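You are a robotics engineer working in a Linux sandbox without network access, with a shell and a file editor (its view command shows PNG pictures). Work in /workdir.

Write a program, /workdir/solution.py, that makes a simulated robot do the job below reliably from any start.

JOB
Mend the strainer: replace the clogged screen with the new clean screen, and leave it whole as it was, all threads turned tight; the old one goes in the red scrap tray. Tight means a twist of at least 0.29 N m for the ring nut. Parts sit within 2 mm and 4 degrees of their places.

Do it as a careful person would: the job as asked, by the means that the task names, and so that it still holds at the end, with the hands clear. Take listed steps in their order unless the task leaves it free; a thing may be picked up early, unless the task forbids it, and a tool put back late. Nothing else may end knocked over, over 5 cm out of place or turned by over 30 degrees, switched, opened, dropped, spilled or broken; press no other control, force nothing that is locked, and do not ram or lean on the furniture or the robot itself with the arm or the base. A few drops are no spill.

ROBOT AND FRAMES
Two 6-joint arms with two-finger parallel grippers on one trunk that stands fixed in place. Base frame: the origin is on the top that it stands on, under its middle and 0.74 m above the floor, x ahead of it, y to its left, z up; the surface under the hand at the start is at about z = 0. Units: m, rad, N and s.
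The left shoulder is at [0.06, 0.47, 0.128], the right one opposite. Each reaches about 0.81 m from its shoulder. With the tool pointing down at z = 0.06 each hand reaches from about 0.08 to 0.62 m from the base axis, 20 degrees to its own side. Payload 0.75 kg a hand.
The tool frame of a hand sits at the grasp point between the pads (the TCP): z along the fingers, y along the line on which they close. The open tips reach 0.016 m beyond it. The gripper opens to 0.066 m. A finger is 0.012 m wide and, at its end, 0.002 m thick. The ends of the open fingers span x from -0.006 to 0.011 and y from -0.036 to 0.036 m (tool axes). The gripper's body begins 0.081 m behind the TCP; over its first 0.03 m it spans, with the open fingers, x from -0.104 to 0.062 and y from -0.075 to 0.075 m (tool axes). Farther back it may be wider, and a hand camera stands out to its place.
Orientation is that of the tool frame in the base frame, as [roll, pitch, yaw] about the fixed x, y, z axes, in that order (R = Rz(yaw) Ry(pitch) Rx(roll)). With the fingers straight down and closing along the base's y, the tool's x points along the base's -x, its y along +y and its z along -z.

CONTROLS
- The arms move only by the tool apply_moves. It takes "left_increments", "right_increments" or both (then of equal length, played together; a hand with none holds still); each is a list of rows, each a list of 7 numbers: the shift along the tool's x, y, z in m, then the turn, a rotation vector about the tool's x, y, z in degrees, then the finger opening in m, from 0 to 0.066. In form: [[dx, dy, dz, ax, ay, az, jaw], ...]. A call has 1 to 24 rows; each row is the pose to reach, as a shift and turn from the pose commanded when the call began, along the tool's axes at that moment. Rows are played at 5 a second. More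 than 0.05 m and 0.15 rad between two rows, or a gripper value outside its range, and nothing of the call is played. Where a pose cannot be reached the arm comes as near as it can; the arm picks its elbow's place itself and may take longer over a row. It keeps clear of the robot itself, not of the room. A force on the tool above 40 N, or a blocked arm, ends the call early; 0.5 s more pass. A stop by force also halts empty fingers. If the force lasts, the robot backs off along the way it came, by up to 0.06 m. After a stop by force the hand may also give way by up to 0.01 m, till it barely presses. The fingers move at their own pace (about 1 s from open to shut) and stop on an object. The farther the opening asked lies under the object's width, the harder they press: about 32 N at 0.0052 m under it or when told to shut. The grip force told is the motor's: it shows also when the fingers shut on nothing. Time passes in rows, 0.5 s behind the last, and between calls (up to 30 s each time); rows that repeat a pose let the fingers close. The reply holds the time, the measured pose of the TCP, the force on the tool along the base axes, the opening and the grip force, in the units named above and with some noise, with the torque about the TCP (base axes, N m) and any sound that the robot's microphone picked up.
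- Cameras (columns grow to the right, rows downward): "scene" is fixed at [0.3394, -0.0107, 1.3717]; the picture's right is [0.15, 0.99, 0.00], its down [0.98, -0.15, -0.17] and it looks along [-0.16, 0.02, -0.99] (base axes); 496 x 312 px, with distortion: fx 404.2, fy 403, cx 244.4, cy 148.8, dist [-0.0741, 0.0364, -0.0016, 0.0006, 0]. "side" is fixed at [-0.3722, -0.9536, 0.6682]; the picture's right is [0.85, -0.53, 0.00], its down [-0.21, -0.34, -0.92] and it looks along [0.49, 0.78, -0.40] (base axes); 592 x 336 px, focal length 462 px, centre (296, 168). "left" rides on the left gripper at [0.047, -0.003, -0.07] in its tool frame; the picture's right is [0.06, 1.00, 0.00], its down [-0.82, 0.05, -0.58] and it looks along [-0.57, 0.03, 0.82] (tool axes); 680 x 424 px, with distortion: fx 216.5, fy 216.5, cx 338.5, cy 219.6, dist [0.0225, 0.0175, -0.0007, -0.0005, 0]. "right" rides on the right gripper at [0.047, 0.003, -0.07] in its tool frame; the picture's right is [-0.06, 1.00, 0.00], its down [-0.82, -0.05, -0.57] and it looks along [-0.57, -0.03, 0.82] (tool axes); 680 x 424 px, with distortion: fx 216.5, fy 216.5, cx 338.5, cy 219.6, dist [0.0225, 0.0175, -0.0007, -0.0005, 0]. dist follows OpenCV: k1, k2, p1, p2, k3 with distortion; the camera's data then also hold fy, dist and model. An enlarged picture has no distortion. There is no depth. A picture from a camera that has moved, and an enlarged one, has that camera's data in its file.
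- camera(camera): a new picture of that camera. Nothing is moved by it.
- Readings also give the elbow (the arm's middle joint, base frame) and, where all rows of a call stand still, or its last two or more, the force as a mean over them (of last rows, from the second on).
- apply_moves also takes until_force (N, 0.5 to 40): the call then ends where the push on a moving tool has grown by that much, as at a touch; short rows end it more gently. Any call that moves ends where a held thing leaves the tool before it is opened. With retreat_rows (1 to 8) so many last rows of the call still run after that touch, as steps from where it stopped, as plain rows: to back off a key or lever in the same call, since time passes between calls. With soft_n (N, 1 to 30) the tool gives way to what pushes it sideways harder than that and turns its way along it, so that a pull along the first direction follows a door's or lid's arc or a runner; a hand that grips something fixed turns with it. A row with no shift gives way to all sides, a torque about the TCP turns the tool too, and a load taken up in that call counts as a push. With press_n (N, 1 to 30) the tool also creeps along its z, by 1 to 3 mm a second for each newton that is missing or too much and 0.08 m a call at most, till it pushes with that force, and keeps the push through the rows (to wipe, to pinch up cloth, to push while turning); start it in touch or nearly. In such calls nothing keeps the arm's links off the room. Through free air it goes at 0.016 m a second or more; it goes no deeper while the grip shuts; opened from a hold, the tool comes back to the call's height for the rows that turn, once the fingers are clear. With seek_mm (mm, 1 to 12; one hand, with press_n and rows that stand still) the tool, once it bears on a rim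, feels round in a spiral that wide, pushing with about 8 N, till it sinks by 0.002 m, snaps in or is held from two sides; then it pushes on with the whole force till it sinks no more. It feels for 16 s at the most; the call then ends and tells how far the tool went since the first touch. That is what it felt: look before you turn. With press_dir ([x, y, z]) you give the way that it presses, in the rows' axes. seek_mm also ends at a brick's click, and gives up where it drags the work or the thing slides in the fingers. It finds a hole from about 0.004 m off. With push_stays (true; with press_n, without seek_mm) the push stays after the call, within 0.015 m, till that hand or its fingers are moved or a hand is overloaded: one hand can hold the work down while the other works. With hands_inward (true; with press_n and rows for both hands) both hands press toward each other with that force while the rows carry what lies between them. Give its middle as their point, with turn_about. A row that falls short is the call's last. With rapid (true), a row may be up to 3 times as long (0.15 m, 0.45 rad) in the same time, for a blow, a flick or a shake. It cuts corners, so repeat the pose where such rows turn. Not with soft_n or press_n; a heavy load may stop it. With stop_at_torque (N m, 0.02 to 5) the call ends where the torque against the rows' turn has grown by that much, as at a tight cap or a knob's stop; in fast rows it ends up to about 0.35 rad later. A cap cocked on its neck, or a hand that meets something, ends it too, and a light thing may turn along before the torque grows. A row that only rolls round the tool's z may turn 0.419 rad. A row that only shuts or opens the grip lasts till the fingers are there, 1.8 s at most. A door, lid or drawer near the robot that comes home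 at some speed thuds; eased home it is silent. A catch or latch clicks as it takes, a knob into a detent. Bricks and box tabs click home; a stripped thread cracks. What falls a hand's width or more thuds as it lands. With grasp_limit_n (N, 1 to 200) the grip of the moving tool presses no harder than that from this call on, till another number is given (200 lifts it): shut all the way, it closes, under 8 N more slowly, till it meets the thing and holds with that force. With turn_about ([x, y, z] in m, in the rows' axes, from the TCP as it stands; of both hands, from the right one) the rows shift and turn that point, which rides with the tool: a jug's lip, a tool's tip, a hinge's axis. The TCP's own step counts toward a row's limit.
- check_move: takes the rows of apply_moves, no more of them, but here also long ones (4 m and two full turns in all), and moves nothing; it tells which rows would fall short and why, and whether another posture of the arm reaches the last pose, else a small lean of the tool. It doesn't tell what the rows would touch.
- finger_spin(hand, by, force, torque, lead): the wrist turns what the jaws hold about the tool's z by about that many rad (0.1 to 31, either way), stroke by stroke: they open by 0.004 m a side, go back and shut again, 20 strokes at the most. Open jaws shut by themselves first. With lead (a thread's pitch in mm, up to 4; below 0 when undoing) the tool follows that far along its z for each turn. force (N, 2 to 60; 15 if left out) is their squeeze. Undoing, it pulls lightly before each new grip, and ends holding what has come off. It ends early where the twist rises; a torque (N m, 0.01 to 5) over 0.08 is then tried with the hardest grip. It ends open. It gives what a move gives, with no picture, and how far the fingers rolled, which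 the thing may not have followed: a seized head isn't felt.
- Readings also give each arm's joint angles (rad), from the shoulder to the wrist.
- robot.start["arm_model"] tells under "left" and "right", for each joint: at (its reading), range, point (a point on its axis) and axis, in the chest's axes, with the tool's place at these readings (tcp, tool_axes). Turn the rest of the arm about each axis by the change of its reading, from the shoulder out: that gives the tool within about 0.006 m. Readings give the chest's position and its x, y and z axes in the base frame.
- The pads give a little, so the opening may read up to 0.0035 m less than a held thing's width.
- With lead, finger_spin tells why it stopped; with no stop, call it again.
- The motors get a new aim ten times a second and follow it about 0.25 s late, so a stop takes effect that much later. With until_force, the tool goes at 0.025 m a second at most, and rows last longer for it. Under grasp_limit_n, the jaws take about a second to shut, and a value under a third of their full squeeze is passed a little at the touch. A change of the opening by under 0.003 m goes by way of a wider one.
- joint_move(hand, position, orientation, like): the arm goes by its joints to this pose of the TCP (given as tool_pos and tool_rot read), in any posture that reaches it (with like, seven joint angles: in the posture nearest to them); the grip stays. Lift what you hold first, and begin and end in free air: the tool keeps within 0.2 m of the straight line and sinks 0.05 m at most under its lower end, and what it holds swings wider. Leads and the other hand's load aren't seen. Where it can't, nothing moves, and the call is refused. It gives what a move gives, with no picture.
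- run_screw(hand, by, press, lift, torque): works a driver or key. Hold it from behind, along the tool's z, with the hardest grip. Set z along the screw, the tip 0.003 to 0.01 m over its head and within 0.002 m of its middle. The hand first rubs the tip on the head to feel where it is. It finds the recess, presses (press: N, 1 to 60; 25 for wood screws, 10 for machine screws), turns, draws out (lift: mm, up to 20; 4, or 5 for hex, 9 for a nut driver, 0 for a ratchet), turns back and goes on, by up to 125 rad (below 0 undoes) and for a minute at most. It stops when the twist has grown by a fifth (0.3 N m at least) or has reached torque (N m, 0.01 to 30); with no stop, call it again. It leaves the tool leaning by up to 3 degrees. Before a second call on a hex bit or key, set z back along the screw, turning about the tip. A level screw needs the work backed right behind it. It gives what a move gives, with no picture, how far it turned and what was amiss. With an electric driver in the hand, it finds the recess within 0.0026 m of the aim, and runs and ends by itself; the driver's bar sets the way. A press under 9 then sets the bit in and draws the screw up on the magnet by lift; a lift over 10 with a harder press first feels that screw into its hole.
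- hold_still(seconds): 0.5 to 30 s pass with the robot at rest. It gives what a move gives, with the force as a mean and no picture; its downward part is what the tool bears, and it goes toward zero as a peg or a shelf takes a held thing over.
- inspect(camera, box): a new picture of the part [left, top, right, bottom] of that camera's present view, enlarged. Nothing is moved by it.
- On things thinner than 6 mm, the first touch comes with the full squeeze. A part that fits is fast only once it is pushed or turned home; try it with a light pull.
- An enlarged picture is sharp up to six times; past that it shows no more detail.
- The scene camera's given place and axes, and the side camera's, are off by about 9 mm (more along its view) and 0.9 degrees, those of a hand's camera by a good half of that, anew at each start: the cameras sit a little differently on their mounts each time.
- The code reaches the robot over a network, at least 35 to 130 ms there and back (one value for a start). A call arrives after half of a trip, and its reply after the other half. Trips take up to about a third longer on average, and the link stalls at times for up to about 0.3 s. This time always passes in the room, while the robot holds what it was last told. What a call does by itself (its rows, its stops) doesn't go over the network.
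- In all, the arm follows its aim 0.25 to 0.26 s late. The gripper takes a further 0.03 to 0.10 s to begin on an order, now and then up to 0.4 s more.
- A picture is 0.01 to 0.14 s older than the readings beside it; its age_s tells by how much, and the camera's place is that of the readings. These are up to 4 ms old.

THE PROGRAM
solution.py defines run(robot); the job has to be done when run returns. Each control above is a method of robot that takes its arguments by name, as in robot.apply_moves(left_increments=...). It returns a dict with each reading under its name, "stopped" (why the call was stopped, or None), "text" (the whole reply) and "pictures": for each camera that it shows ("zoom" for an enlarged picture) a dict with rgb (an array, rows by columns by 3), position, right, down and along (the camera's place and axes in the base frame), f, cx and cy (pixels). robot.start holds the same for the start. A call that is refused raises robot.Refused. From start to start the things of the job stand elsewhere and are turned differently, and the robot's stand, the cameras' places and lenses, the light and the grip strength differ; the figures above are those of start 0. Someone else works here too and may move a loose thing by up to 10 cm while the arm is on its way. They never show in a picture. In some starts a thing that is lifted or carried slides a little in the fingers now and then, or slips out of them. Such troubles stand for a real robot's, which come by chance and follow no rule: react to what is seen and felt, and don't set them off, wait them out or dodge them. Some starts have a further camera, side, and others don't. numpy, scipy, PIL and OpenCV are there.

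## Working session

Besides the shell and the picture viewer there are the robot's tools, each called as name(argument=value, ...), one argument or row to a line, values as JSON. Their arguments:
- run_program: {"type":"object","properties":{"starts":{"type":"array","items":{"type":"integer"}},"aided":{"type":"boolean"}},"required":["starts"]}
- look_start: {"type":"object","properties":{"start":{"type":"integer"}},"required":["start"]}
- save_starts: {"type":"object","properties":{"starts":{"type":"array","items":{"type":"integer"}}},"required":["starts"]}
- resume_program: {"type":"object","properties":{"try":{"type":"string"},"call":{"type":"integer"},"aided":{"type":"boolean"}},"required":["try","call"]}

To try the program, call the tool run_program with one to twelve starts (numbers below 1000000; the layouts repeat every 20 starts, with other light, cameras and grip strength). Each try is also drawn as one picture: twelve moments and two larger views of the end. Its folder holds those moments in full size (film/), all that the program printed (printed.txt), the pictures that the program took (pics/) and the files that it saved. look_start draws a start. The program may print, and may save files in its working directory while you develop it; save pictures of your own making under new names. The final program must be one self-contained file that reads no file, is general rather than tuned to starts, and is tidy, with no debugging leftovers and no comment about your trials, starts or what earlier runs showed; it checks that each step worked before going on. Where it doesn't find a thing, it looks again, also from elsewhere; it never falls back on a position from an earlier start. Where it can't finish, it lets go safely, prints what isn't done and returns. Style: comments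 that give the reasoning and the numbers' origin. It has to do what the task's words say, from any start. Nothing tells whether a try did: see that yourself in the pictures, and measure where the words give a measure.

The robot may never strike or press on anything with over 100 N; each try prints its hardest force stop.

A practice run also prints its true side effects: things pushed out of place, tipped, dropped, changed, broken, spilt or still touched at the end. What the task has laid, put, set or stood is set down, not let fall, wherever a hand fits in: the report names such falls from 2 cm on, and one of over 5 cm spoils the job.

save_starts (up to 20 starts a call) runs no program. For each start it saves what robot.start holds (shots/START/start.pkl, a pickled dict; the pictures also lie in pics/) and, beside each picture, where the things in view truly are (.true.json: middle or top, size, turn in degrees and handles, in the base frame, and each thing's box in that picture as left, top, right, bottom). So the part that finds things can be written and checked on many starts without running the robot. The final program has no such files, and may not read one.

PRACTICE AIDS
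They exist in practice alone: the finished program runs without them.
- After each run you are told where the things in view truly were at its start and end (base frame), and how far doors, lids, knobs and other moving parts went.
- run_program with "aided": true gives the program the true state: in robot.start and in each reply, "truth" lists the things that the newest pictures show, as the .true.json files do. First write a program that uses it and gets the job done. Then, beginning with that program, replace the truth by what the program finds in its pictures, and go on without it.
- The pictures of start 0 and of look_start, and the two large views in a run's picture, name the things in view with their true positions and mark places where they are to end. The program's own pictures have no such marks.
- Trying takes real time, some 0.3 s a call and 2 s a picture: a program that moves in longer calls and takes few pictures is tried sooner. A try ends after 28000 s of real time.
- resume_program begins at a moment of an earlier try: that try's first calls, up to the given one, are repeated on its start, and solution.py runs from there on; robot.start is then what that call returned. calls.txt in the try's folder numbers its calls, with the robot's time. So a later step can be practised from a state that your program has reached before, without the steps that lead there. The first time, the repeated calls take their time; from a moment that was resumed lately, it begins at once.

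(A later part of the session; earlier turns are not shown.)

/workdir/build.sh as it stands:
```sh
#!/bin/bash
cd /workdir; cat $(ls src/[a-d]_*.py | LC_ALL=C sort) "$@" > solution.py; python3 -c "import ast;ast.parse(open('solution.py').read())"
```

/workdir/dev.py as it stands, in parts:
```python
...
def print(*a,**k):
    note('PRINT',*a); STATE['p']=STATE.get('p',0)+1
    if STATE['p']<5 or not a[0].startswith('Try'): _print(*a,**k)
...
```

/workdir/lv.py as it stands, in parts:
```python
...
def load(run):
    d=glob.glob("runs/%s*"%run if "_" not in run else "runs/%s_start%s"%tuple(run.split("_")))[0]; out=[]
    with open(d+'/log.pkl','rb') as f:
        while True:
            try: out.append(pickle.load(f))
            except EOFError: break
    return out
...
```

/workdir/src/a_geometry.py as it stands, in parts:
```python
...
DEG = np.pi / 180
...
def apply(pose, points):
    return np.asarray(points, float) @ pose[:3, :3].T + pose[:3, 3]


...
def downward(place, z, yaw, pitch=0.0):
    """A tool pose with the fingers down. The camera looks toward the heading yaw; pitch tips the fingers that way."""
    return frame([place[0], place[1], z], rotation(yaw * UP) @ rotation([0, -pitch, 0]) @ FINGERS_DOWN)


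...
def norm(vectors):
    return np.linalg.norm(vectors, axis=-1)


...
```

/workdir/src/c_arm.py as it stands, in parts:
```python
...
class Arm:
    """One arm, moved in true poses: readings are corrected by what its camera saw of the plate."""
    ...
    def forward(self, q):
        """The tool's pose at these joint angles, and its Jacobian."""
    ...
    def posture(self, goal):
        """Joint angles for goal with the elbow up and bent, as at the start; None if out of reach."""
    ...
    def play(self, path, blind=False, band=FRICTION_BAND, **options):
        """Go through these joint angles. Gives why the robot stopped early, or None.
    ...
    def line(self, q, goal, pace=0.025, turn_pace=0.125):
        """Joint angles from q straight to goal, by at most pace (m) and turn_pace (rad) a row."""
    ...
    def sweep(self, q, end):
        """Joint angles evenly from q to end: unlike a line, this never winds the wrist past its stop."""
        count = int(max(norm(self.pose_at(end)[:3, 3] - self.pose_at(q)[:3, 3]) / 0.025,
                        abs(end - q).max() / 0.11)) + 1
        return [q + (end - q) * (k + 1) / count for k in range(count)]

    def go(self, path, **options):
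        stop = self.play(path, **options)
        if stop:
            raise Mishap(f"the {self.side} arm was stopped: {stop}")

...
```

```bash
cd /workdir && cat lv.py | head -60; python3 - <<'E'
import pickle,numpy as np
np.set_printoptions(precision=3,suppress=True,linewidth=200)
P=pickle.load(open('runs/022_start24/play.pkl','rb'))
for p in P:
    if 195<=p['n']<=218: print(p['n'],p['side'],len(p['path']),p['q0'],p['path'][-1],p['q'],bool(p['stop']))
E
sed -n 196,200p runs/022_start24/calls.txt | cut -c1-400; ls runs/022_start24 runs/022_start24/film
```

```text
"""lv.py RUN COLS WIDTH idx...  montage of log entries with overlays -> v/m.png"""
import sys,pickle,glob,numpy as np,cv2
def lib():
    ns={}; exec(''.join(open(f).read() for f in sorted(glob.glob('src/[a-d]_*.py'))),ns); return ns
def load(run):
    d=glob.glob("runs/%s*"%run if "_" not in run else "runs/%s_start%s"%tuple(run.split("_")))[0]; out=[]
    with open(d+'/log.pkl','rb') as f:
        while True:
            try: out.append(pickle.load(f))
            except EOFError: break
    return out
def view(S,e):
    p=dict(e['picture']); p['rgb']=cv2.imdecode(e['png'],1); return S['View'](p,e['pose'],e['white'],e['fingers'])
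def things(S): return {t.name:t for t in (S['CLEAN'],S['CLOGGED'],S['COVER'],S['TRAY'])}
def draw(S,e):
    v=view(S,e); im=v.rgb[...,::-1].copy(); T=things(S)
    def hull(pts,c): cv2.polylines(im,[(cv2.convexHull(np.clip(v.project(pts),-3000,3000).astype(np.float32))*8).astype(np.int32)],True,c,1,cv2.LINE_AA,3)
    if e['tag']=='track':
        hull(S['apply'](e['start'],e['points']),(0,200,255))
        if e['result'] is not None: hull(S['apply'](e['result'],e['points']),(0,255,0))
    if e['tag']=='recognise' and e['result'] is not None: hull(S['apply'](e['result'],T[e['thing']].points),(0,255,0))
    if e['tag']=='cand':
        for k,p in enumerate(e['result']): cv2.circle(im,tuple(int(x) for x in v.project(np.r_[p,0.035])),8,(0,255,0) if k==0 else (0,0,255),1)
    if e['tag']=='search' and e['result'] is not None:
        for p in v.project(S['apply'](e['result'],S['SCREWS'])): cv2.circle(im,tuple(int(x) for x in p),8,(0,255,0),1)
    if e['tag'] in('track','recognise'):
        m=(T[e['thing']].colour(v)>1).astype(np.uint8); cv2.drawContours(im,cv2.findContours(m,cv2.RETR_LIST,cv2.CHAIN_APPROX_NONE)[0],-1,(255,0,255),1)
    for f in v.fingers: cv2.polylines(im,[f.astype(np.int32)],True,(255,255,255),1)
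    return im
def montage(ims,cols,W,labels):
    H=int(W*0.75); rows=-(-len(ims)//cols); out=np.zeros((rows*H,cols*W,3),np.uint8)
    for k,(im,l) in enumerate(zip(ims,labels)):
        s=min(W/im.shape[1],H/im.shape[0]); im=cv2.resize(im,None,fx=s,fy=s,interpolation=cv2.INTER_AREA)[:H,:W]
        cv2.putText(im,l,(3,14),0,0.5,(0,0,0),3); cv2.putText(im,l,(3,14),0,0.5,(255,255,255),1)
        out[k//cols*H:k//cols*H+im.shape[0],k%cols*W:k%cols*W+im.shape[1]]=im
    cv2.imwrite('v/m.png',out)
if __name__=='__main__':
    S=lib(); ims=[];ls=[];L={}
    for a in sys.argv[4:]:
        r,i=(a.split(':') if ':' in a else (sys.argv[1],a))
        if r not in L: L[r]=load(r)
        e=L[r][int(i)]; ims.append(draw(S,e)); ls.append('%s %s %s'%(a,e['tag'],e.get('thing','')[:7]))
    montage(ims,int(sys.argv[2]),int(sys.argv[3]),ls)
195 right 11 [ 0.722  0.126  1.676  0.04   1.341 -0.023] [ 0.856 -0.409  1.735  0.04   1.816  0.846] [ 0.861 -0.424  1.741  0.038  1.811  0.854] False
196 left 21 [ 0.867 -0.42   1.736 -0.034  1.846  0.842] [ 1.406  0.848  0.695 -0.015  1.445 -0.189] [ 1.402  0.871  0.677 -0.02   1.459 -0.193] False
198 left 1 [ 1.402  0.871  0.677 -0.02   1.459 -0.193] [ 1.412  0.844  0.729 -0.016  1.414 -0.183] [ 1.41   0.864  0.724 -0.014  1.417 -0.184] True
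200 left 1 [ 1.41   0.864  0.722 -0.014  1.419 -0.184] [ 1.41   0.864  0.722 -0.014  1.419 -0.184] [ 1.411  0.862  0.725 -0.016  1.417 -0.183] False
201 left 7 [ 1.411  0.862  0.725 -0.016  1.417 -0.183] [ 1.41   0.903  0.467 -0.016  1.634 -0.176] [ 1.41   0.903  0.465 -0.014  1.634 -0.177] False
203 right 1 [ 0.861 -0.423  1.736  0.036  1.811  0.854] [ 0.861 -0.423  1.736  0.036  1.811  0.854] [ 0.861 -0.423  1.735  0.038  1.81   0.853] False
207 left 8 [ 1.41   0.903  0.465 -0.014  1.634 -0.177] [ 1.444  0.859  0.675 -0.111  1.465  0.377] [ 1.424  0.89   0.574 -0.054  1.549  0.066] True
209 left 1 [ 1.424  0.89   0.576 -0.054  1.548  0.066] [ 1.424  0.89   0.576 -0.054  1.548  0.066] [ 1.424  0.89   0.581 -0.054  1.546  0.066] False
210 left 4 [ 1.424  0.89   0.581 -0.054  1.546  0.066] [ 1.423  0.942  0.39  -0.054  1.685  0.065] [ 1.422  0.928  0.395 -0.052  1.687  0.066] False
212 right 1 [ 0.864 -0.424  1.735  0.033  1.81   0.856] [ 0.864 -0.424  1.735  0.033  1.81   0.856] [ 0.864 -0.424  1.736  0.033  1.81   0.856] False
217 left 5 [ 1.422  0.928  0.395 -0.052  1.687  0.066] [ 1.444  0.859  0.675 -0.111  1.465  0.377] [ 1.44   0.895  0.612 -0.097  1.516  0.287] True
196 353.0 s apply_moves
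197 353.2 s inspect
198 354.8 s apply_moves
199 355.9 s hold_still
200 357.0 s apply_moves
runs/022_start24:
calls.txt
film
film.png
log.pkl
pics
play.pkl
printed.txt
room.pkl
solution.py
trace.txt

runs/022_start24/film:
00_0s.png
01_35s.png
02_72s.png
03_96s.png
04_149s.png
05_210s.png
06_272s.png
07_362s.png
08_435s.png
09_473s.png
10_511s.png
11_551s.png
```

View /workdir/runs/022_start24/film.png

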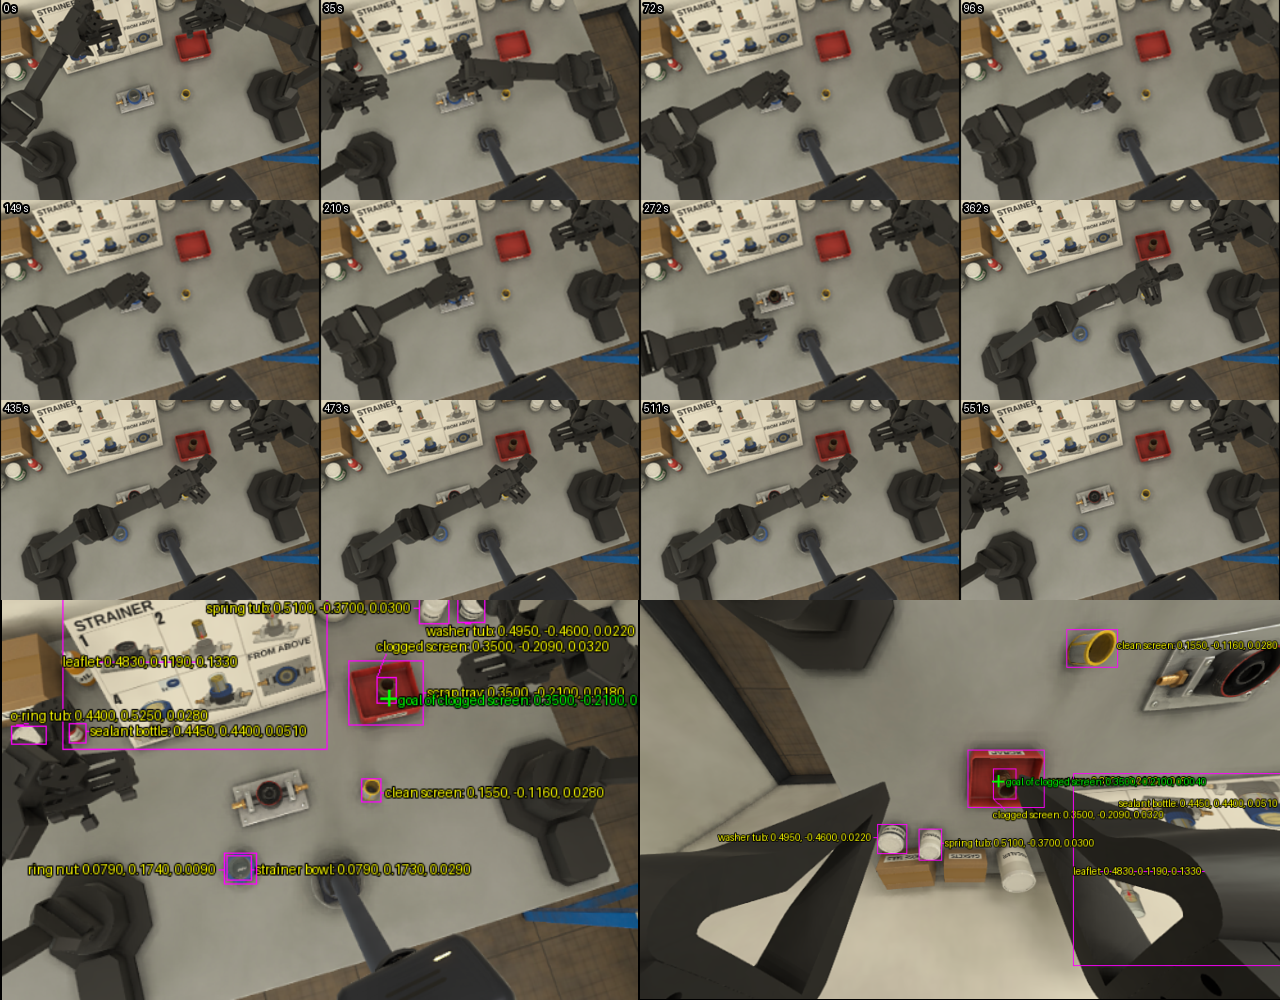

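```bash
cd /workdir && cat > e10.py <<'E'

def run(robot):
    np.set_printoptions(precision=2,suppress=True,linewidth=200)
    import pickle
    S=robot.start
    if 'arm_model' not in S: S.update({k:v for k,v in pickle.load(open('/workdir/shots/24/start.pkl','rb')).items() if k not in S})
    out=open('trace.txt','w')
    for side in ('left','right'):
        arm=Arm(robot,side); s=np.sign(arm.shoulder[1])
        arm.go(arm.sweep(arm.q,arm.posture(arm.rest)))
        arm.go(arm.sweep(arm.q,arm.posture(downward([0.12,s*0.15],0.2,-s*90*DEG))))
        for r in (0.3,0.4,0.46,0.5,0.52,0.535):
            for dr,dz in ((0,0),(-0.015,0),(0,0),(0,0.01),(0,0)):
                g=downward([0.13,s*(0.47-r-dr)],0.19+dz,-s*90*DEG)
                try: path=arm.line(arm.q,g,0.005 if dr or dz else 0.01)
                except Mishap: continue
                stop=arm.play(path,band=0.0)
                F=np.r_[arm.reply[side+'_wrist_force'],arm.reply[side+'_wrist_torque']]
                J=arm.forward(arm.q)[1]
                w=norm(apply(arm.pose,[0,0,-arm.hand_length])-arm.shoulder)
                print(side,r,dr,dz,'w %.3f q2 %.2f'%(w,arm.q[2]),'F',F[:3],'|F| %.0f'%norm(F[:3]),'tau',J.T@F,'lag',(arm.aim-arm.q)*1000,bool(stop),file=out)
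        arm.go(arm.sweep(arm.q,arm.posture(arm.rest)))
E
./build.sh e10.py
```

```text
(no output)
```

run_program(
  starts=[24,23],
)

```text
start 24: the program ran to its end; ended at 118 s after 66 calls; force stops 2, the hardest at 40 N; side effects: none; picture: runs/023_start24/film.png
truly, at the start (base frame, m): clean screen middle [0.155, -0.116, 0.028], turned 64.0 degrees; strainer bowl middle [0.2, 0.08, 0.071], turned -90.0 degrees; ring nut middle [0.2, 0.08, 0.046], turned -90.0 degrees; clogged screen middle [0.2, 0.08, 0.066], turned -90.0 degrees; red scrap tray top [0.35, -0.21, 0.004], turned -93.0 degrees; leaflet middle [0.483, 0.119, 0.133], turned -88.0 degrees; scrap tray middle [0.35, -0.21, 0.018], turned -93.0 degrees; descaler tub middle [0.585, -0.165, 0.048], turned -99.0 degrees; spring tub middle [0.51, -0.37, 0.03], turned -106.0 degrees; gaskets carton middle [0.605, -0.29, 0.025], turned -93.0 degrees; washer tub middle [0.495, -0.46, 0.022], turned -109.0 degrees; sealant bottle middle [0.445, 0.44, 0.051], turned -77.0 degrees; oil bottle middle [0.57, 0.395, 0.061], turned -79.0 degrees; hose tails carton middle [0.6, -0.44, 0.03], turned -86.0 degrees
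truly, at the end (base frame, m): clean screen middle [0.155, -0.116, 0.028], turned 64.0 degrees; strainer bowl middle [0.2, 0.08, 0.071], turned -90.0 degrees; ring nut middle [0.2, 0.08, 0.046], turned -90.0 degrees; clogged screen middle [0.2, 0.08, 0.066], turned -90.0 degrees; red scrap tray top [0.35, -0.21, 0.004], turned -93.0 degrees; scrap tray middle [0.35, -0.21, 0.018], turned -93.0 degrees; sealant bottle middle [0.445, 0.44, 0.051], turned -77.0 degrees; leaflet middle [0.483, 0.119, 0.133], turned -88.0 degrees; spring tub middle [0.51, -0.37, 0.03], turned -106.0 degrees; washer tub middle [0.495, -0.46, 0.022], turned -109.0 degrees; o-ring tub middle [0.44, 0.525, 0.028], turned -74.0 degrees

start 23: the program ran to its end; ended at 119 s after 66 calls; force stops 0; side effects: none; picture: runs/023_start23/film.png
truly, at the start (base frame, m): clean screen middle [0.189, -0.199, 0.028], turned -10.0 degrees; strainer bowl middle [0.15, 0.03, 0.071], turned -90.0 degrees; ring nut middle [0.15, 0.03, 0.046], turned -90.0 degrees; clogged screen middle [0.15, 0.03, 0.066], turned -90.0 degrees; red scrap tray top [0.3, -0.26, 0.004], turned -93.0 degrees; leaflet middle [0.402, 0.056, 0.133], turned -91.0 degrees; scrap tray middle [0.3, -0.26, 0.018], turned -93.0 degrees; descaler tub middle [0.535, -0.215, 0.048], turned -99.0 degrees; spring tub middle [0.46, -0.42, 0.03], turned -106.0 degrees; gaskets carton middle [0.555, -0.34, 0.025], turned -93.0 degrees; washer tub middle [0.445, -0.51, 0.022], turned -109.0 degrees; hose tails carton middle [0.55, -0.49, 0.03], turned -86.0 degrees; sealant bottle middle [0.395, 0.39, 0.051], turned -77.0 degrees; oil bottle middle [0.52, 0.345, 0.061], turned -79.0 degrees
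truly, at the end (base frame, m): clean screen middle [0.189, -0.199, 0.028], turned -10.0 degrees; strainer bowl middle [0.15, 0.03, 0.071], turned -90.0 degrees; ring nut middle [0.15, 0.03, 0.046], turned -90.0 degrees; clogged screen middle [0.15, 0.03, 0.066], turned -90.0 degrees; red scrap tray top [0.3, -0.26, 0.004], turned -93.0 degrees; scrap tray middle [0.3, -0.26, 0.018], turned -93.0 degrees; sealant bottle middle [0.395, 0.39, 0.051], turned -77.0 degrees; o-ring tub middle [0.39, 0.475, 0.028], turned -74.0 degrees; leaflet middle [0.402, 0.056, 0.133], turned -91.0 degrees; spring tub middle [0.46, -0.42, 0.03], turned -106.0 degrees; oil bottle middle [0.52, 0.345, 0.061], turned -79.0 degrees; grease tin middle [0.38, 0.57, 0.024], turned -71.0 degrees; washer tub middle [0.445, -0.51, 0.022], turned -109.0 degrees; descaler tub middle [0.535, -0.215, 0.048], turned -99.0 degrees
```

```bash
cd /workdir && cut -c1-200 runs/023_start24/trace.txt; echo; grep -E " 0\.(5|52|535) " runs/023_start23/trace.txt | cut -c1-200
```

```text
left 0.3 0 0 w 0.406 q2 1.87 F [  2.7 -17.    4.5] |F| 18 tau [ 0.28  0.   -5.17  0.29 -3.04  0.08] lag [ -4.12 -16.77   8.04  -0.39  -5.72  -4.29] False
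left 0.3 -0.015 0 w 0.392 q2 1.93 F [  2.6 -15.1   4.4] |F| 16 tau [ 0.38 -0.04 -4.74  0.16 -2.76 -0.04] lag [ 4.15  4.16 -3.45  2.7   5.01  3.6 ] False
left 0.3 0 0 w 0.400 q2 1.89 F [-2.4 14.4 -7.6] |F| 16 tau [-0.25  1.29  5.73 -0.19  2.88 -0.05] lag [  2.2   29.65 -17.95   0.75   4.94   5.85] False
left 0.3 0 0.01 w 0.411 q2 1.85 F [-3.3 13.9 -8. ] |F| 16 tau [ 0.06  1.02  5.31  0.03  2.45 -0.04] lag [-1.41  1.66  1.3  -0.11  1.3   2.31] False
left 0.3 0 0 w 0.408 q2 1.86 F [ 0.4 -2.2  8.8] |F| 9 tau [ 0.07 -2.18 -2.76 -0.1  -0.06 -0.04] lag [-1.04 -0.59 16.75 -1.13 -7.03 -1.18] False
left 0.4 0 0 w 0.479 q2 1.51 F [-2.7 18.  -7.8] |F| 20 tau [-0.17  1.74  6.12 -0.16  3.24 -0.03] lag [  4.17   1.05 -19.89  -1.18   7.38   2.1 ] False
left 0.4 -0.015 0 w 0.475 q2 1.54 F [  2.8 -20.    4.1] |F| 21 tau [ 0.27 -0.38 -5.75  0.17 -3.81  0.04] lag [ -2.57 -41.91  22.28   0.22 -10.89  -5.82] False
left 0.4 0 0 w 0.480 q2 1.51 F [-0.8  4.1 -9.9] |F| 11 tau [ 0.07  3.47  3.64  0.08  0.57 -0.04] lag [  0.46   9.39 -17.73   2.23   6.65  -2.69] False
left 0.4 0 0.01 w 0.489 q2 1.46 F [-1.3  8.6 -8.9] |F| 12 tau [-0.1   2.57  4.14  0.03  1.36  0.01] lag [-0.19  7.08  2.09  1.71 -1.66 -1.43] False
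left 0.4 0 0 w 0.485 q2 1.48 F [ 1.9 -9.4  8. ] |F| 12 tau [-0.15 -2.17 -4.09 -0.11 -1.52  0.05] lag [ 0.28  8.15 12.61  0.56 -3.38  3.27] False
left 0.46 0 0 w 0.531 q2 1.20 F [-3.4 21.4 -7.6] |F| 23 tau [ 0.07  1.86  6.26 -0.11  4.04 -0.01] lag [  1.93  14.4  -19.25  -2.92   9.54   6.71] False
left 0.46 -0.015 0 w 0.524 q2 1.24 F [  2.4 -21.9   5.7] |F| 23 tau [ 0.44 -1.13 -5.92  0.14 -4.   -0.02] lag [ -3.86 -41.35  23.59  -1.77  -8.94  -3.66] False
left 0.46 0 0 w 0.531 q2 1.20 F [-1.7  9.  -8.6] |F| 13 tau [ 0.17  3.3   4.29  0.13  1.73 -0.02] lag [  1.31  14.97 -19.79  -1.27   2.6    1.09] False
left 0.46 0 0.01 w 0.539 q2 1.15 F [-2.4 19.2 -9.4] |F| 22 tau [-0.21  2.43  5.94 -0.03  3.5  -0.03] lag [ 1.06 16.98 -0.3  -1.15  1.36  0.78] False
left 0.46 0 0 w 0.535 q2 1.17 F [-0.1 -4.4  8.3] |F| 9 tau [ 0.36 -3.18 -2.95  0.14 -0.5  -0.  ] lag [-0.44 10.13  9.21  2.68  0.28 -1.42] False
left 0.5 0 0 w 0.568 q2 0.91 F [ -3.7  29.6 -10.7] |F| 32 tau [-0.2   3.27  7.72 -0.08  5.53 -0.04] lag [ 0.79 -5.3  -5.47  0.83  0.79  2.68] False
left 0.5 -0.015 0 w 0.559 q2 0.99 F [  4.7 -30.2   7.2] |F| 31 tau [-0.17 -1.77 -7.32 -0.   -5.65 -0.04] lag [ -3.34 -48.79  25.92   1.52 -14.27  -5.09] False
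left 0.5 0 0 w 0.566 q2 0.92 F [ -1.9  13.4 -10.8] |F| 17 tau [ 0.01  4.13  5.07 -0.03  2.35 -0.01] lag [  0.52  24.52 -23.59   1.93  11.45  -1.49] False
left 0.5 0 0.01 w 0.573 q2 0.86 F [ -4.8  28.3 -11.7] |F| 31 tau [0.36 3.07 7.28 0.06 5.39 0.04] lag [ 0.27 27.45 -6.16  0.1   3.97 -0.44] False
left 0.5 0 0 w 0.571 q2 0.88 F [ 0.5 -5.1  7.8] |F| 9 tau [ 0.08 -3.18 -2.71 -0.04 -0.6   0.03] lag [ -0.84  -4.18  20.54  -2.25 -12.62  -2.11] False
left 0.52 0 0 w 0.585 q2 0.72 F [ -4.4  32.4 -12.1] |F| 35 tau [-0.07  4.06  7.84 -0.11  6.13  0.04] lag [  3.95   1.95 -16.76  -2.93   9.37   2.17] False
left 0.52 -0.015 0 w 0.574 q2 0.85 F [  5.2 -34.1   9.3] |F| 36 tau [-0.23 -2.92 -8.11 -0.01 -6.47 -0.02] lag [ -1.21 -42.99  12.1    1.48  -6.26  -0.72] False
left 0.52 0 0 w 0.585 q2 0.72 F [-0.2  2.3  2. ] |F| 3 tau [-0.04 -0.84  0.09  0.06  0.83 -0.02] lag [ -1.67  40.84 -14.4    0.93   5.04   1.34] False
left 0.52 0 0.01 w 0.592 q2 0.63 F [ -4.9  33.7 -13.4] |F| 37 tau [0.17 4.23 7.72 0.02 6.46 0.03] lag [-1.93 -6.15 13.19  3.68 -6.56  0.81] False
left 0.52 0 0 w 0.587 q2 0.70 F [  2.  -25.4   9.4] |F| 27 tau [ 0.65 -3.13 -5.9   0.19 -4.6   0.07] lag [ -0.81 -20.27   7.35  -1.71  -1.44   0.62] False
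left 0.535 0 0 w 0.599 q2 0.50 F [ -3.4  34.  -14.4] |F| 37 tau [-0.55  4.89  7.36 -0.12  6.45 -0.04] lag [  2.67  26.08 -16.2   -2.92   6.91  -1.41] False
left 0.535 -0.015 0 w 0.592 q2 0.62 F [ -4.9  31.  -11.7] |F| 33 tau [0.39 4.34 7.24 0.05 5.85 0.03] lag [0. 0. 0. 0. 0. 0.] True
left 0.535 0 0 w 0.599 q2 0.49 F [ -4.2  33.7 -12.1] |F| 36 tau [-0.09  3.99  6.82  0.06  6.4  -0.04] lag [  0.44   8.66 -12.12   1.65   3.66  -2.27] False
left 0.535 0 0.01 w 0.605 q2 0.30 F [-2.2 19.6 -5.9] |F| 21 tau [-0.2   1.37  2.81  0.02  3.57  0.  ] lag [ -0.75 -20.71  44.84   1.3  -20.94   2.  ] False
left 0.535 0 0 w 0.600 q2 0.47 F [  2.1 -16.1   7. ] |F| 18 tau [-0.03 -2.71 -3.48 -0.05 -2.78  0.02] lag [0. 0. 0. 0. 0. 0.] True
right 0.3 0 0 w 0.406 q2 1.87 F [ 2.3 14.2  4.1] |F| 15 tau [ 0.28  0.06 -4.26  0.05 -2.4   0.02] lag [ -1.81 -12.84   9.35   0.76  -6.6    2.87] False
right 0.3 -0.015 0 w 0.393 q2 1.92 F [ 1.  13.5  3.2] |F| 14 tau [ 0.63  0.28 -3.81  0.33 -2.27  0.03] lag [ 3.03  0.76  0.25 -4.77  0.04  8.42] False
right 0.3 0 0 w 0.402 q2 1.89 F [ -0.9 -10.8  -3.6] |F| 11 tau [-0.47  0.59  3.86 -0.2   2.38 -0.02] lag [  3.5   30.52 -12.18  -3.27   1.76   0.73] False
right 0.3 0 0.01 w 0.412 q2 1.84 F [ -2.6 -12.5  -6.6] |F| 14 tau [-0.11  0.65  4.48 -0.16  2.08  0.  ] lag [ 0.02 -5.41  5.26  3.07  2.9  -4.26] False
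right 0.3 0 0 w 0.406 q2 1.87 F [1.6 2.8 6.2] |F| 7 tau [-0.31 -1.31 -2.18 -0.17 -0.21  0.03] lag [ 0.42 -1.4   6.51  1.57 -4.74  0.02] False
right 0.4 0 0 w 0.481 q2 1.51 F [ -1.2 -15.5  -6.4] |F| 17 tau [-0.58  1.19  4.95 -0.24  2.6  -0.03] lag [ -1.8    2.94 -14.38   3.56  12.06   2.66] False
right 0.4 -0.015 0 w 0.474 q2 1.54 F [ 1.4 14.6  0.6] |F| 15 tau [ 0.49  0.4  -3.75  0.14 -3.04 -0.03] lag [ -4.82 -35.54  14.47  -1.98  -5.67  -4.9 ] False
right 0.4 0 0 w 0.481 q2 1.50 F [ 0.  -4.6 -8.4] |F| 10 tau [-0.31  2.63  3.07 -0.3   0.45 -0.01] lag [  2.74  13.62 -11.74  -3.9   -0.55   2.86] False
right 0.4 0 0.01 w 0.488 q2 1.46 F [ -0.5 -10.3  -7.7] |F| 13 tau [-0.5   1.89  4.05 -0.15  1.62 -0.03] lag [ 1.83 13.42 -3.51 -1.22  6.12  1.67] False
right 0.4 0 0 w 0.485 q2 1.48 F [ 0.4 -5.1 -0.5] |F| 5 tau [-0.53 -0.25  1.12 -0.18  0.88  0.  ] lag [ 0.93  7.26 12.18  4.77 -8.44  0.36] False
right 0.46 0 0 w 0.532 q2 1.19 F [ -2.9 -18.5  -6.8] |F| 20 tau [ 0.03  1.64  5.35 -0.1   3.32 -0.02] lag [  3.67   1.87 -14.25  -3.18   4.91   3.43] False
right 0.46 -0.015 0 w 0.523 q2 1.25 F [ 4.1 22.   4.6] |F| 23 tau [-0.29 -0.57 -5.66 -0.05 -4.01 -0.02] lag [ -2.66 -38.35  13.3    0.86  -4.16  -2.88] False
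right 0.46 0 0 w 0.532 q2 1.19 F [-1.1 -9.9 -7.7] |F| 13 tau [-0.18  2.41  3.76 -0.07  1.53 -0.01] lag [  0.16  20.06 -11.01   1.44   5.34  -0.05] False
right 0.46 0 0.01 w 0.540 q2 1.14 F [ -1.7 -18.6  -8.3] |F| 20 tau [-0.46  1.9   5.4  -0.1   3.31 -0.06] lag [-1.22 14.84  6.64  0.71 -2.15 -1.2 ] False
right 0.46 0 0 w 0.536 q2 1.17 F [0.8 1.3 5.1] |F| 5 tau [-0.29 -1.87 -1.38 -0.16  0.14  0.01] lag [-1.72 -2.17 13.7   0.56 -9.32 -1.89] False
right 0.5 0 0 w 0.566 q2 0.92 F [ -3.1 -23.4  -8.4] |F| 25 tau [-0.05  2.42  6.03 -0.05  4.25 -0.06] lag [  1.83   5.94 -25.5   -0.35  15.51   1.62] False
right 0.5 -0.015 0 w 0.557 q2 1.00 F [ 3.3 26.3  6. ] |F| 27 tau [ 0.23 -1.3  -6.2  -0.02 -4.79 -0.02] lag [ -3.35 -41.91  14.39   1.92 -11.6   -3.5 ] False
right 0.5 0 0 w 0.568 q2 0.91 F [ -2.8 -16.8  -8. ] |F| 19 tau [ 0.22  2.55  4.88 -0.04  3.24 -0.01] lag [ 0.92 29.78 -7.05 -0.7   3.51 -0.09] False
right 0.5 0 0.01 w 0.572 q2 0.86 F [ -2.4 -24.8  -9.9] |F| 27 tau [-0.55  2.64  6.25 -0.23  4.55  0.  ] lag [  1.24  16.19 -12.04  -1.32   9.8    0.16] False
right 0.5 0 0 w 0.570 q2 0.89 F [1.6 4.5 5.9] |F| 8 tau [-0.44 -2.22 -2.05 -0.21 -0.48 -0.04] lag [  1.02  -2.26  13.58  -1.59 -11.55   0.6 ] False
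right 0.52 0 0 w 0.586 q2 0.71 F [ -3.2 -28.1  -9.4] |F| 30 tau [-0.33  2.82  6.28 -0.09  5.19 -0.02] lag [ 3.19 -3.42 -4.09 -0.79  5.31  4.73] False
right 0.52 -0.015 0 w 0.575 q2 0.83 F [ 4.1 29.9  6.6] |F| 31 tau [ 0.03 -1.64 -6.48  0.01 -5.55 -0.04] lag [ -1.07 -47.44  21.5   -0.72 -14.58  -0.28] False
right 0.52 0 0 w 0.585 q2 0.72 F [ -2.8 -21.3 -10.6] |F| 24 tau [ 0.02  3.44  5.58  0.06  3.93 -0.06] lag [  0.05  41.17 -21.18  -0.64  11.21   1.36] False
right 0.52 0 0.01 w 0.591 q2 0.65 F [ -2.8 -28.  -11.2] |F| 30 tau [-0.48  3.27  6.27 -0.09  5.18 -0.03] lag [-0.23 11.41 -5.8  -1.19  3.23 -3.14] False
right 0.52 0 0 w 0.587 q2 0.70 F [2.4 9.8 7.5] |F| 13 tau [-0.5  -2.87 -3.12 -0.11 -1.53 -0.06] lag [-0.28 -6.83  5.76 -1.62  0.87 -4.29] False
right 0.535 0 0 w 0.600 q2 0.47 F [ -3.3 -28.6 -10.4] |F| 31 tau [-0.28  3.33  5.6   0.01  5.31  0.03] lag [ 0.5  -0.09  7.52  0.34 -5.37  0.99] False
right 0.535 -0.015 0 w 0.587 q2 0.69 F [ 5.3 34.   8.7] |F| 35 tau [-0.37 -2.64 -7.09 -0.03 -6.32 -0.04] lag [ -2.98 -44.    12.66   4.01 -12.48  -0.37] False
right 0.535 0 0 w 0.598 q2 0.51 F [ -4.6 -28.2 -10.8] |F| 31 tau [0.42 3.04 5.65 0.06 5.34 0.03] lag [ -0.44  52.56 -32.87   5.17  23.34   3.42] False
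right 0.535 0 0.01 w 0.605 q2 0.32 F [1.7 9.1 4.8] |F| 10 tau [-0.29 -1.56 -1.69 -0.19 -1.43  0.02] lag [ -0.16 -18.64  20.83  -0.26 -12.32   3.82] False
right 0.535 0 0 w 0.602 q2 0.43 F [ 4.3 33.1  6.5] |F| 34 tau [ 0.01 -1.55 -5.07 -0.09 -6.18  0.01] lag [ -0.28 -53.92  46.94   0.09 -28.33  -4.49] False

left 0.5 0 0 w 0.566 q2 0.93 F [ -3.4  27.6 -11.4] |F| 30 tau [-0.29  3.75  7.67 -0.23  5.1  -0.02] lag [  5.58   2.34 -24.1    1.44  14.9    7.52] False
left 0.5 -0.015 0 w 0.559 q2 0.99 F [  5.3 -29.5   7.6] |F| 31 tau [-0.54 -1.95 -7.29 -0.31 -5.53  0.03] lag [ -1.01 -48.74  31.41  -0.25 -23.05   1.15] False
left 0.5 0 0 w 0.565 q2 0.93 F [-1.1 13.6 -9.5] |F| 17 tau [-0.35  3.48  4.72 -0.26  2.37 -0.04] lag [  1.06  26.77 -30.08  -3.94  18.95  -6.54] False
left 0.5 0 0.01 w 0.574 q2 0.85 F [ -3.   25.7 -11. ] |F| 28 tau [-0.27  2.97  6.62  0.03  4.83  0.  ] lag [-0.38 20.8   5.77 -3.85 -1.85 -3.25] False
left 0.5 0 0 w 0.570 q2 0.89 F [ 1.4 -6.9  8.7] |F| 11 tau [-0.23 -3.55 -3.33 -0.07 -1.03  0.01] lag [-0.83  1.45 10.63  2.61 -4.65  0.91] False
left 0.52 0 0 w 0.585 q2 0.72 F [ -3.2  32.3 -11.8] |F| 35 tau [-0.58  3.89  7.65 -0.21  6.04 -0.01] lag [ -0.47  -2.12 -10.53   0.8    2.66   3.48] False
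left 0.52 -0.015 0 w 0.574 q2 0.85 F [  4.3 -32.5   7.6] |F| 34 tau [-0.   -2.07 -7.32  0.06 -6.15  0.03] lag [ -4.7  -39.33  10.78   0.42  -6.61  -0.37] False
left 0.52 0 0 w 0.584 q2 0.73 F [ -4.9  31.8 -13.8] |F| 35 tau [0.27 4.29 8.02 0.09 6.15 0.04] lag [  1.18  45.38 -24.82   0.76  12.89   0.34] False
left 0.52 0 0.01 w 0.591 q2 0.63 F [ -4.2  33.3 -13.6] |F| 36 tau [-0.19  4.31  7.69 -0.08  6.29  0.04] lag [-0.18 -4.23  8.33  1.36 -1.91 -1.98] False
left 0.52 0 0 w 0.587 q2 0.69 F [  2.7 -25.    9.9] |F| 27 tau [ 0.31 -3.44 -6.02  0.11 -4.58  0.05] lag [ -0.14 -21.99  13.81   2.76  -7.6   -0.56] False
left 0.535 0 0 w 0.600 q2 0.48 F [ -3.9  32.5 -13.8] |F| 36 tau [-0.3   4.73  6.97 -0.22  6.18  0.05] lag [ 3.92 12.71  5.09 -0.02 -5.7   3.7 ] False
left 0.535 -0.015 0 w 0.586 q2 0.70 F [  4.8 -36.8   9.4] |F| 38 tau [ 0.07 -2.91 -7.81 -0.06 -6.92 -0.  ] lag [  0.04 -35.89   1.33  -2.64   3.95  -2.54] False
left 0.535 0 0 w 0.598 q2 0.52 F [ -4.1  32.6 -14.1] |F| 36 tau [-0.04  4.49  7.09  0.11  6.24 -0.05] lag [  0.57  51.56 -32.46  -1.03  16.07  -0.31] False
left 0.535 0 0.01 w 0.604 q2 0.35 F [-3.  24.8 -9.1] |F| 27 tau [-0.07  2.72  4.3   0.1   4.62 -0.05] lag [-0.44  2.09 -1.53 -1.05  2.34 -0.46] False
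left 0.535 0 0 w 0.600 q2 0.48 F [  4.8 -38.    9.4] |F| 39 tau [ 0.17 -3.03 -6.73  0.17 -7.12 -0.08] lag [  0.35 -41.34   8.19  -0.64  -5.25   0.45] False
right 0.5 0 0 w 0.566 q2 0.92 F [ -2.4 -24.3  -9. ] |F| 26 tau [-0.56  2.75  6.4  -0.21  4.48  0.02] lag [  3.73   4.46 -24.    -1.25  18.33   3.37] False
right 0.5 -0.015 0 w 0.559 q2 0.99 F [ 4.7 26.2  6.1] |F| 27 tau [-0.44 -1.4  -6.26 -0.15 -4.87 -0.03] lag [ -0.41 -48.36  26.9   -1.93 -16.25  -1.43] False
right 0.5 0 0 w 0.568 q2 0.90 F [ -0.7 -12.   -6.9] |F| 14 tau [-0.43  2.56  3.91 -0.14  2.36 -0.05] lag [-4.3  21.83 -4.33  6.93 -4.44 -1.63] False
right 0.5 0 0.01 w 0.574 q2 0.85 F [ -4.5 -24.9 -10.4] |F| 27 tau [0.48 2.83 6.4  0.1  4.66 0.07] lag [-3.85 12.7   1.96  1.39  1.68 -1.85] False
right 0.5 0 0 w 0.570 q2 0.89 F [0.  5.6 6.7] |F| 9 tau [ 0.36 -2.63 -2.48  0.2  -0.71  0.03] lag [ 1.35 -0.03 10.81 -4.29 -6.32  0.59] False
right 0.52 0 0 w 0.586 q2 0.71 F [ -3.5 -28.  -10.5] |F| 30 tau [-0.16  3.43  6.64  0.05  5.23 -0.05] lag [ 4.2  -1.23 -6.31  2.18  3.8   4.44] False
right 0.52 -0.015 0 w 0.575 q2 0.84 F [ 4.4 29.   7. ] |F| 30 tau [-0.16 -1.86 -6.46 -0.   -5.36 -0.03] lag [ -1.65 -43.23  14.17   3.89 -10.79  -1.61] False
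right 0.52 0 0 w 0.585 q2 0.72 F [ -2.9 -27.2 -12.3] |F| 30 tau [-0.34  3.89  6.87 -0.05  5.18 -0.05] lag [  1.06  41.65 -16.01  -3.45  11.25   0.09] False
right 0.52 0 0.01 w 0.590 q2 0.66 F [ -1.3 -24.1  -8.9] |F| 26 tau [-0.96  2.62  5.34 -0.36  4.51 -0.04] lag [  0.49  11.82 -19.26  -2.59  14.17  -0.42] False
right 0.52 0 0 w 0.588 q2 0.69 F [0.6 7.9 6.7] |F| 10 tau [ 0.25 -2.61 -2.63  0.12 -1.17 -0.01] lag [-0.21 -5.23 13.46 -1.62 -8.44  0.06] False
right 0.535 0 0 w 0.598 q2 0.52 F [ -2.9 -29.3 -11.1] |F| 31 tau [-0.51  3.77  6.12 -0.19  5.45 -0.03] lag [  3.36  18.84 -39.98  -1.65  20.93   2.69] False
right 0.535 -0.015 0 w 0.588 q2 0.68 F [ 4.4 33.2  8.5] |F| 35 tau [ 0.03 -2.66 -6.94  0.02 -6.24 -0.01] lag [  0.17 -46.61  20.64  -1.11 -11.58  -0.82] False
right 0.535 0 0 w 0.600 q2 0.47 F [ -3.2 -27.8 -11. ] |F| 30 tau [-0.21  3.25  5.51 -0.04  5.26  0.  ] lag [-3.23 33.32  2.69  5.37 -4.16 -0.02] False
right 0.535 0 0.01 w 0.603 q2 0.38 F [-0.8 -1.9  1.2] |F| 2 tau [ 0.32 -0.62  0.01  0.16  0.56 -0.02] lag [ -3.59  19.35 -42.6   -1.98  25.02  -0.49] False
right 0.535 0 0 w 0.601 q2 0.45 F [-0.6  3.4 -0.2] |F| 3 tau [ 0.62  0.23 -0.36  0.25 -0.71 -0.06] lag [ -1.14 -31.15  25.76  -1.19 -13.92  -1.24] False
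```

```bash
cd /workdir && head -32 runs/022_start28/trace.txt | cut -c1-200; python3 lv.py 022_28 3 420 1 2 3 55 56 16
```

```text
0 #0 == survey
7 #7 [0] cand bowl wi [[-34.0, -68.0], [-61.0, -109.0], [-97.0, -159.0]] true [200.  80.  46.] 0
7 #8 [1] recog bowl wi NONE bad 9.00 true [200.  80.  46.] 0
7 #9 [2] recog bowl wi NONE bad 9.00 true [200.  80.  46.] 0
7 #10 [3] recog bowl wi NONE bad 9.00 true [200.  80.  46.] 0
7 #11 [4] recog bowl wi NONE bad 9.00 true [200.  80.  46.] 0
7 #12 [5] cand bowl wi [[-64.0, -110.0], [-14.0, -43.0], [208.0, 92.0]] true [200.  80.  46.] 0
7 #13 [6] recog bowl wi NONE bad 9.00 true [200.  80.  46.] 0
7 #14 [7] recog bowl wi NONE bad 9.00 true [200.  80.  46.] 0
7 #15 [8] recog bowl wi [209.4  93.8  46.1] 0 bad 0.06 true [200.  80.  46.] 0
12 #17 [9] search [209.4  93.8] [217.4  71.4   0.5]
14 #20 [10] search [217.4  71.4] [216.4  71.7  -0.1]
18 #23 [11] search [189.4  72.9] [187.4  71.8   0.4]
23 #26 [12] search [188.5  73.1] [187.8  72.2  -0.6]
27 #29 [13] search [188.3  74.4] [188.4  74.   -0.2]
27 #29 calib left 4 [-0.  -0.2  0.2  3.3  1.4  1.8] [0.  0.  0.2] [188.2  74.3   0. ] mount [ 6.9  1.1 -3.1]
38 #34 [14] search [188.2  74.3] [207.6  60.6  -1.7]
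42 #37 [15] search [188.2  74.3] [188.4  76.6  -0. ]
46 #40 [16] search [188.2  74.3] [186.7  76.4   0.5]
50 #43 [17] search [188.2  74.3] [187.3  75.4   0.1]
50 #43 calib right 4 [-0.2  0.1  0.  -0.1 -2.2 -0.9] [-24.3  -4.6  -0.3] [188.2  74.3   0. ] mount [ 0.4 -5.2  0.1]
58 #46 [18] cand scrap t [[356.0, -192.0]] true [ 350. -210.   18.] 0
58 #47 [19] recog scrap t [ 366.  -195.4   16.2] 0 bad 0.16 true [ 350. -210.   18.] 0
58 #48 [20] cand clean s [[113.0, -11.0]] true [ 99. -20.  28.] 0
58 #49 [21] recog clean s [110.3  -7.   27.7] 1 bad 0.14 true [ 99. -20.  28.] 0
58 #49 == take_cover_off
58 #49 == unscrew
58 #49 range [-207.1  -57.1]
72 #51 travel left [188.2  74.3 136. ] yaw 153 pitch 0 miss [-1.  -2.4  6.4]
75 #53    settle [-0.2 -0.3 -1.7]
75 #54    sight 7 [-0.8 -0.2  0. ] [-0.1  0.3 -0. ] 
75 #54 [22] track bowl wi d [-0.3  0.6  0.6] [-0.   0.1  0.4] at [187.9  74.9  46.6] bad 0.18 true [200.  80.  46.] 0
```

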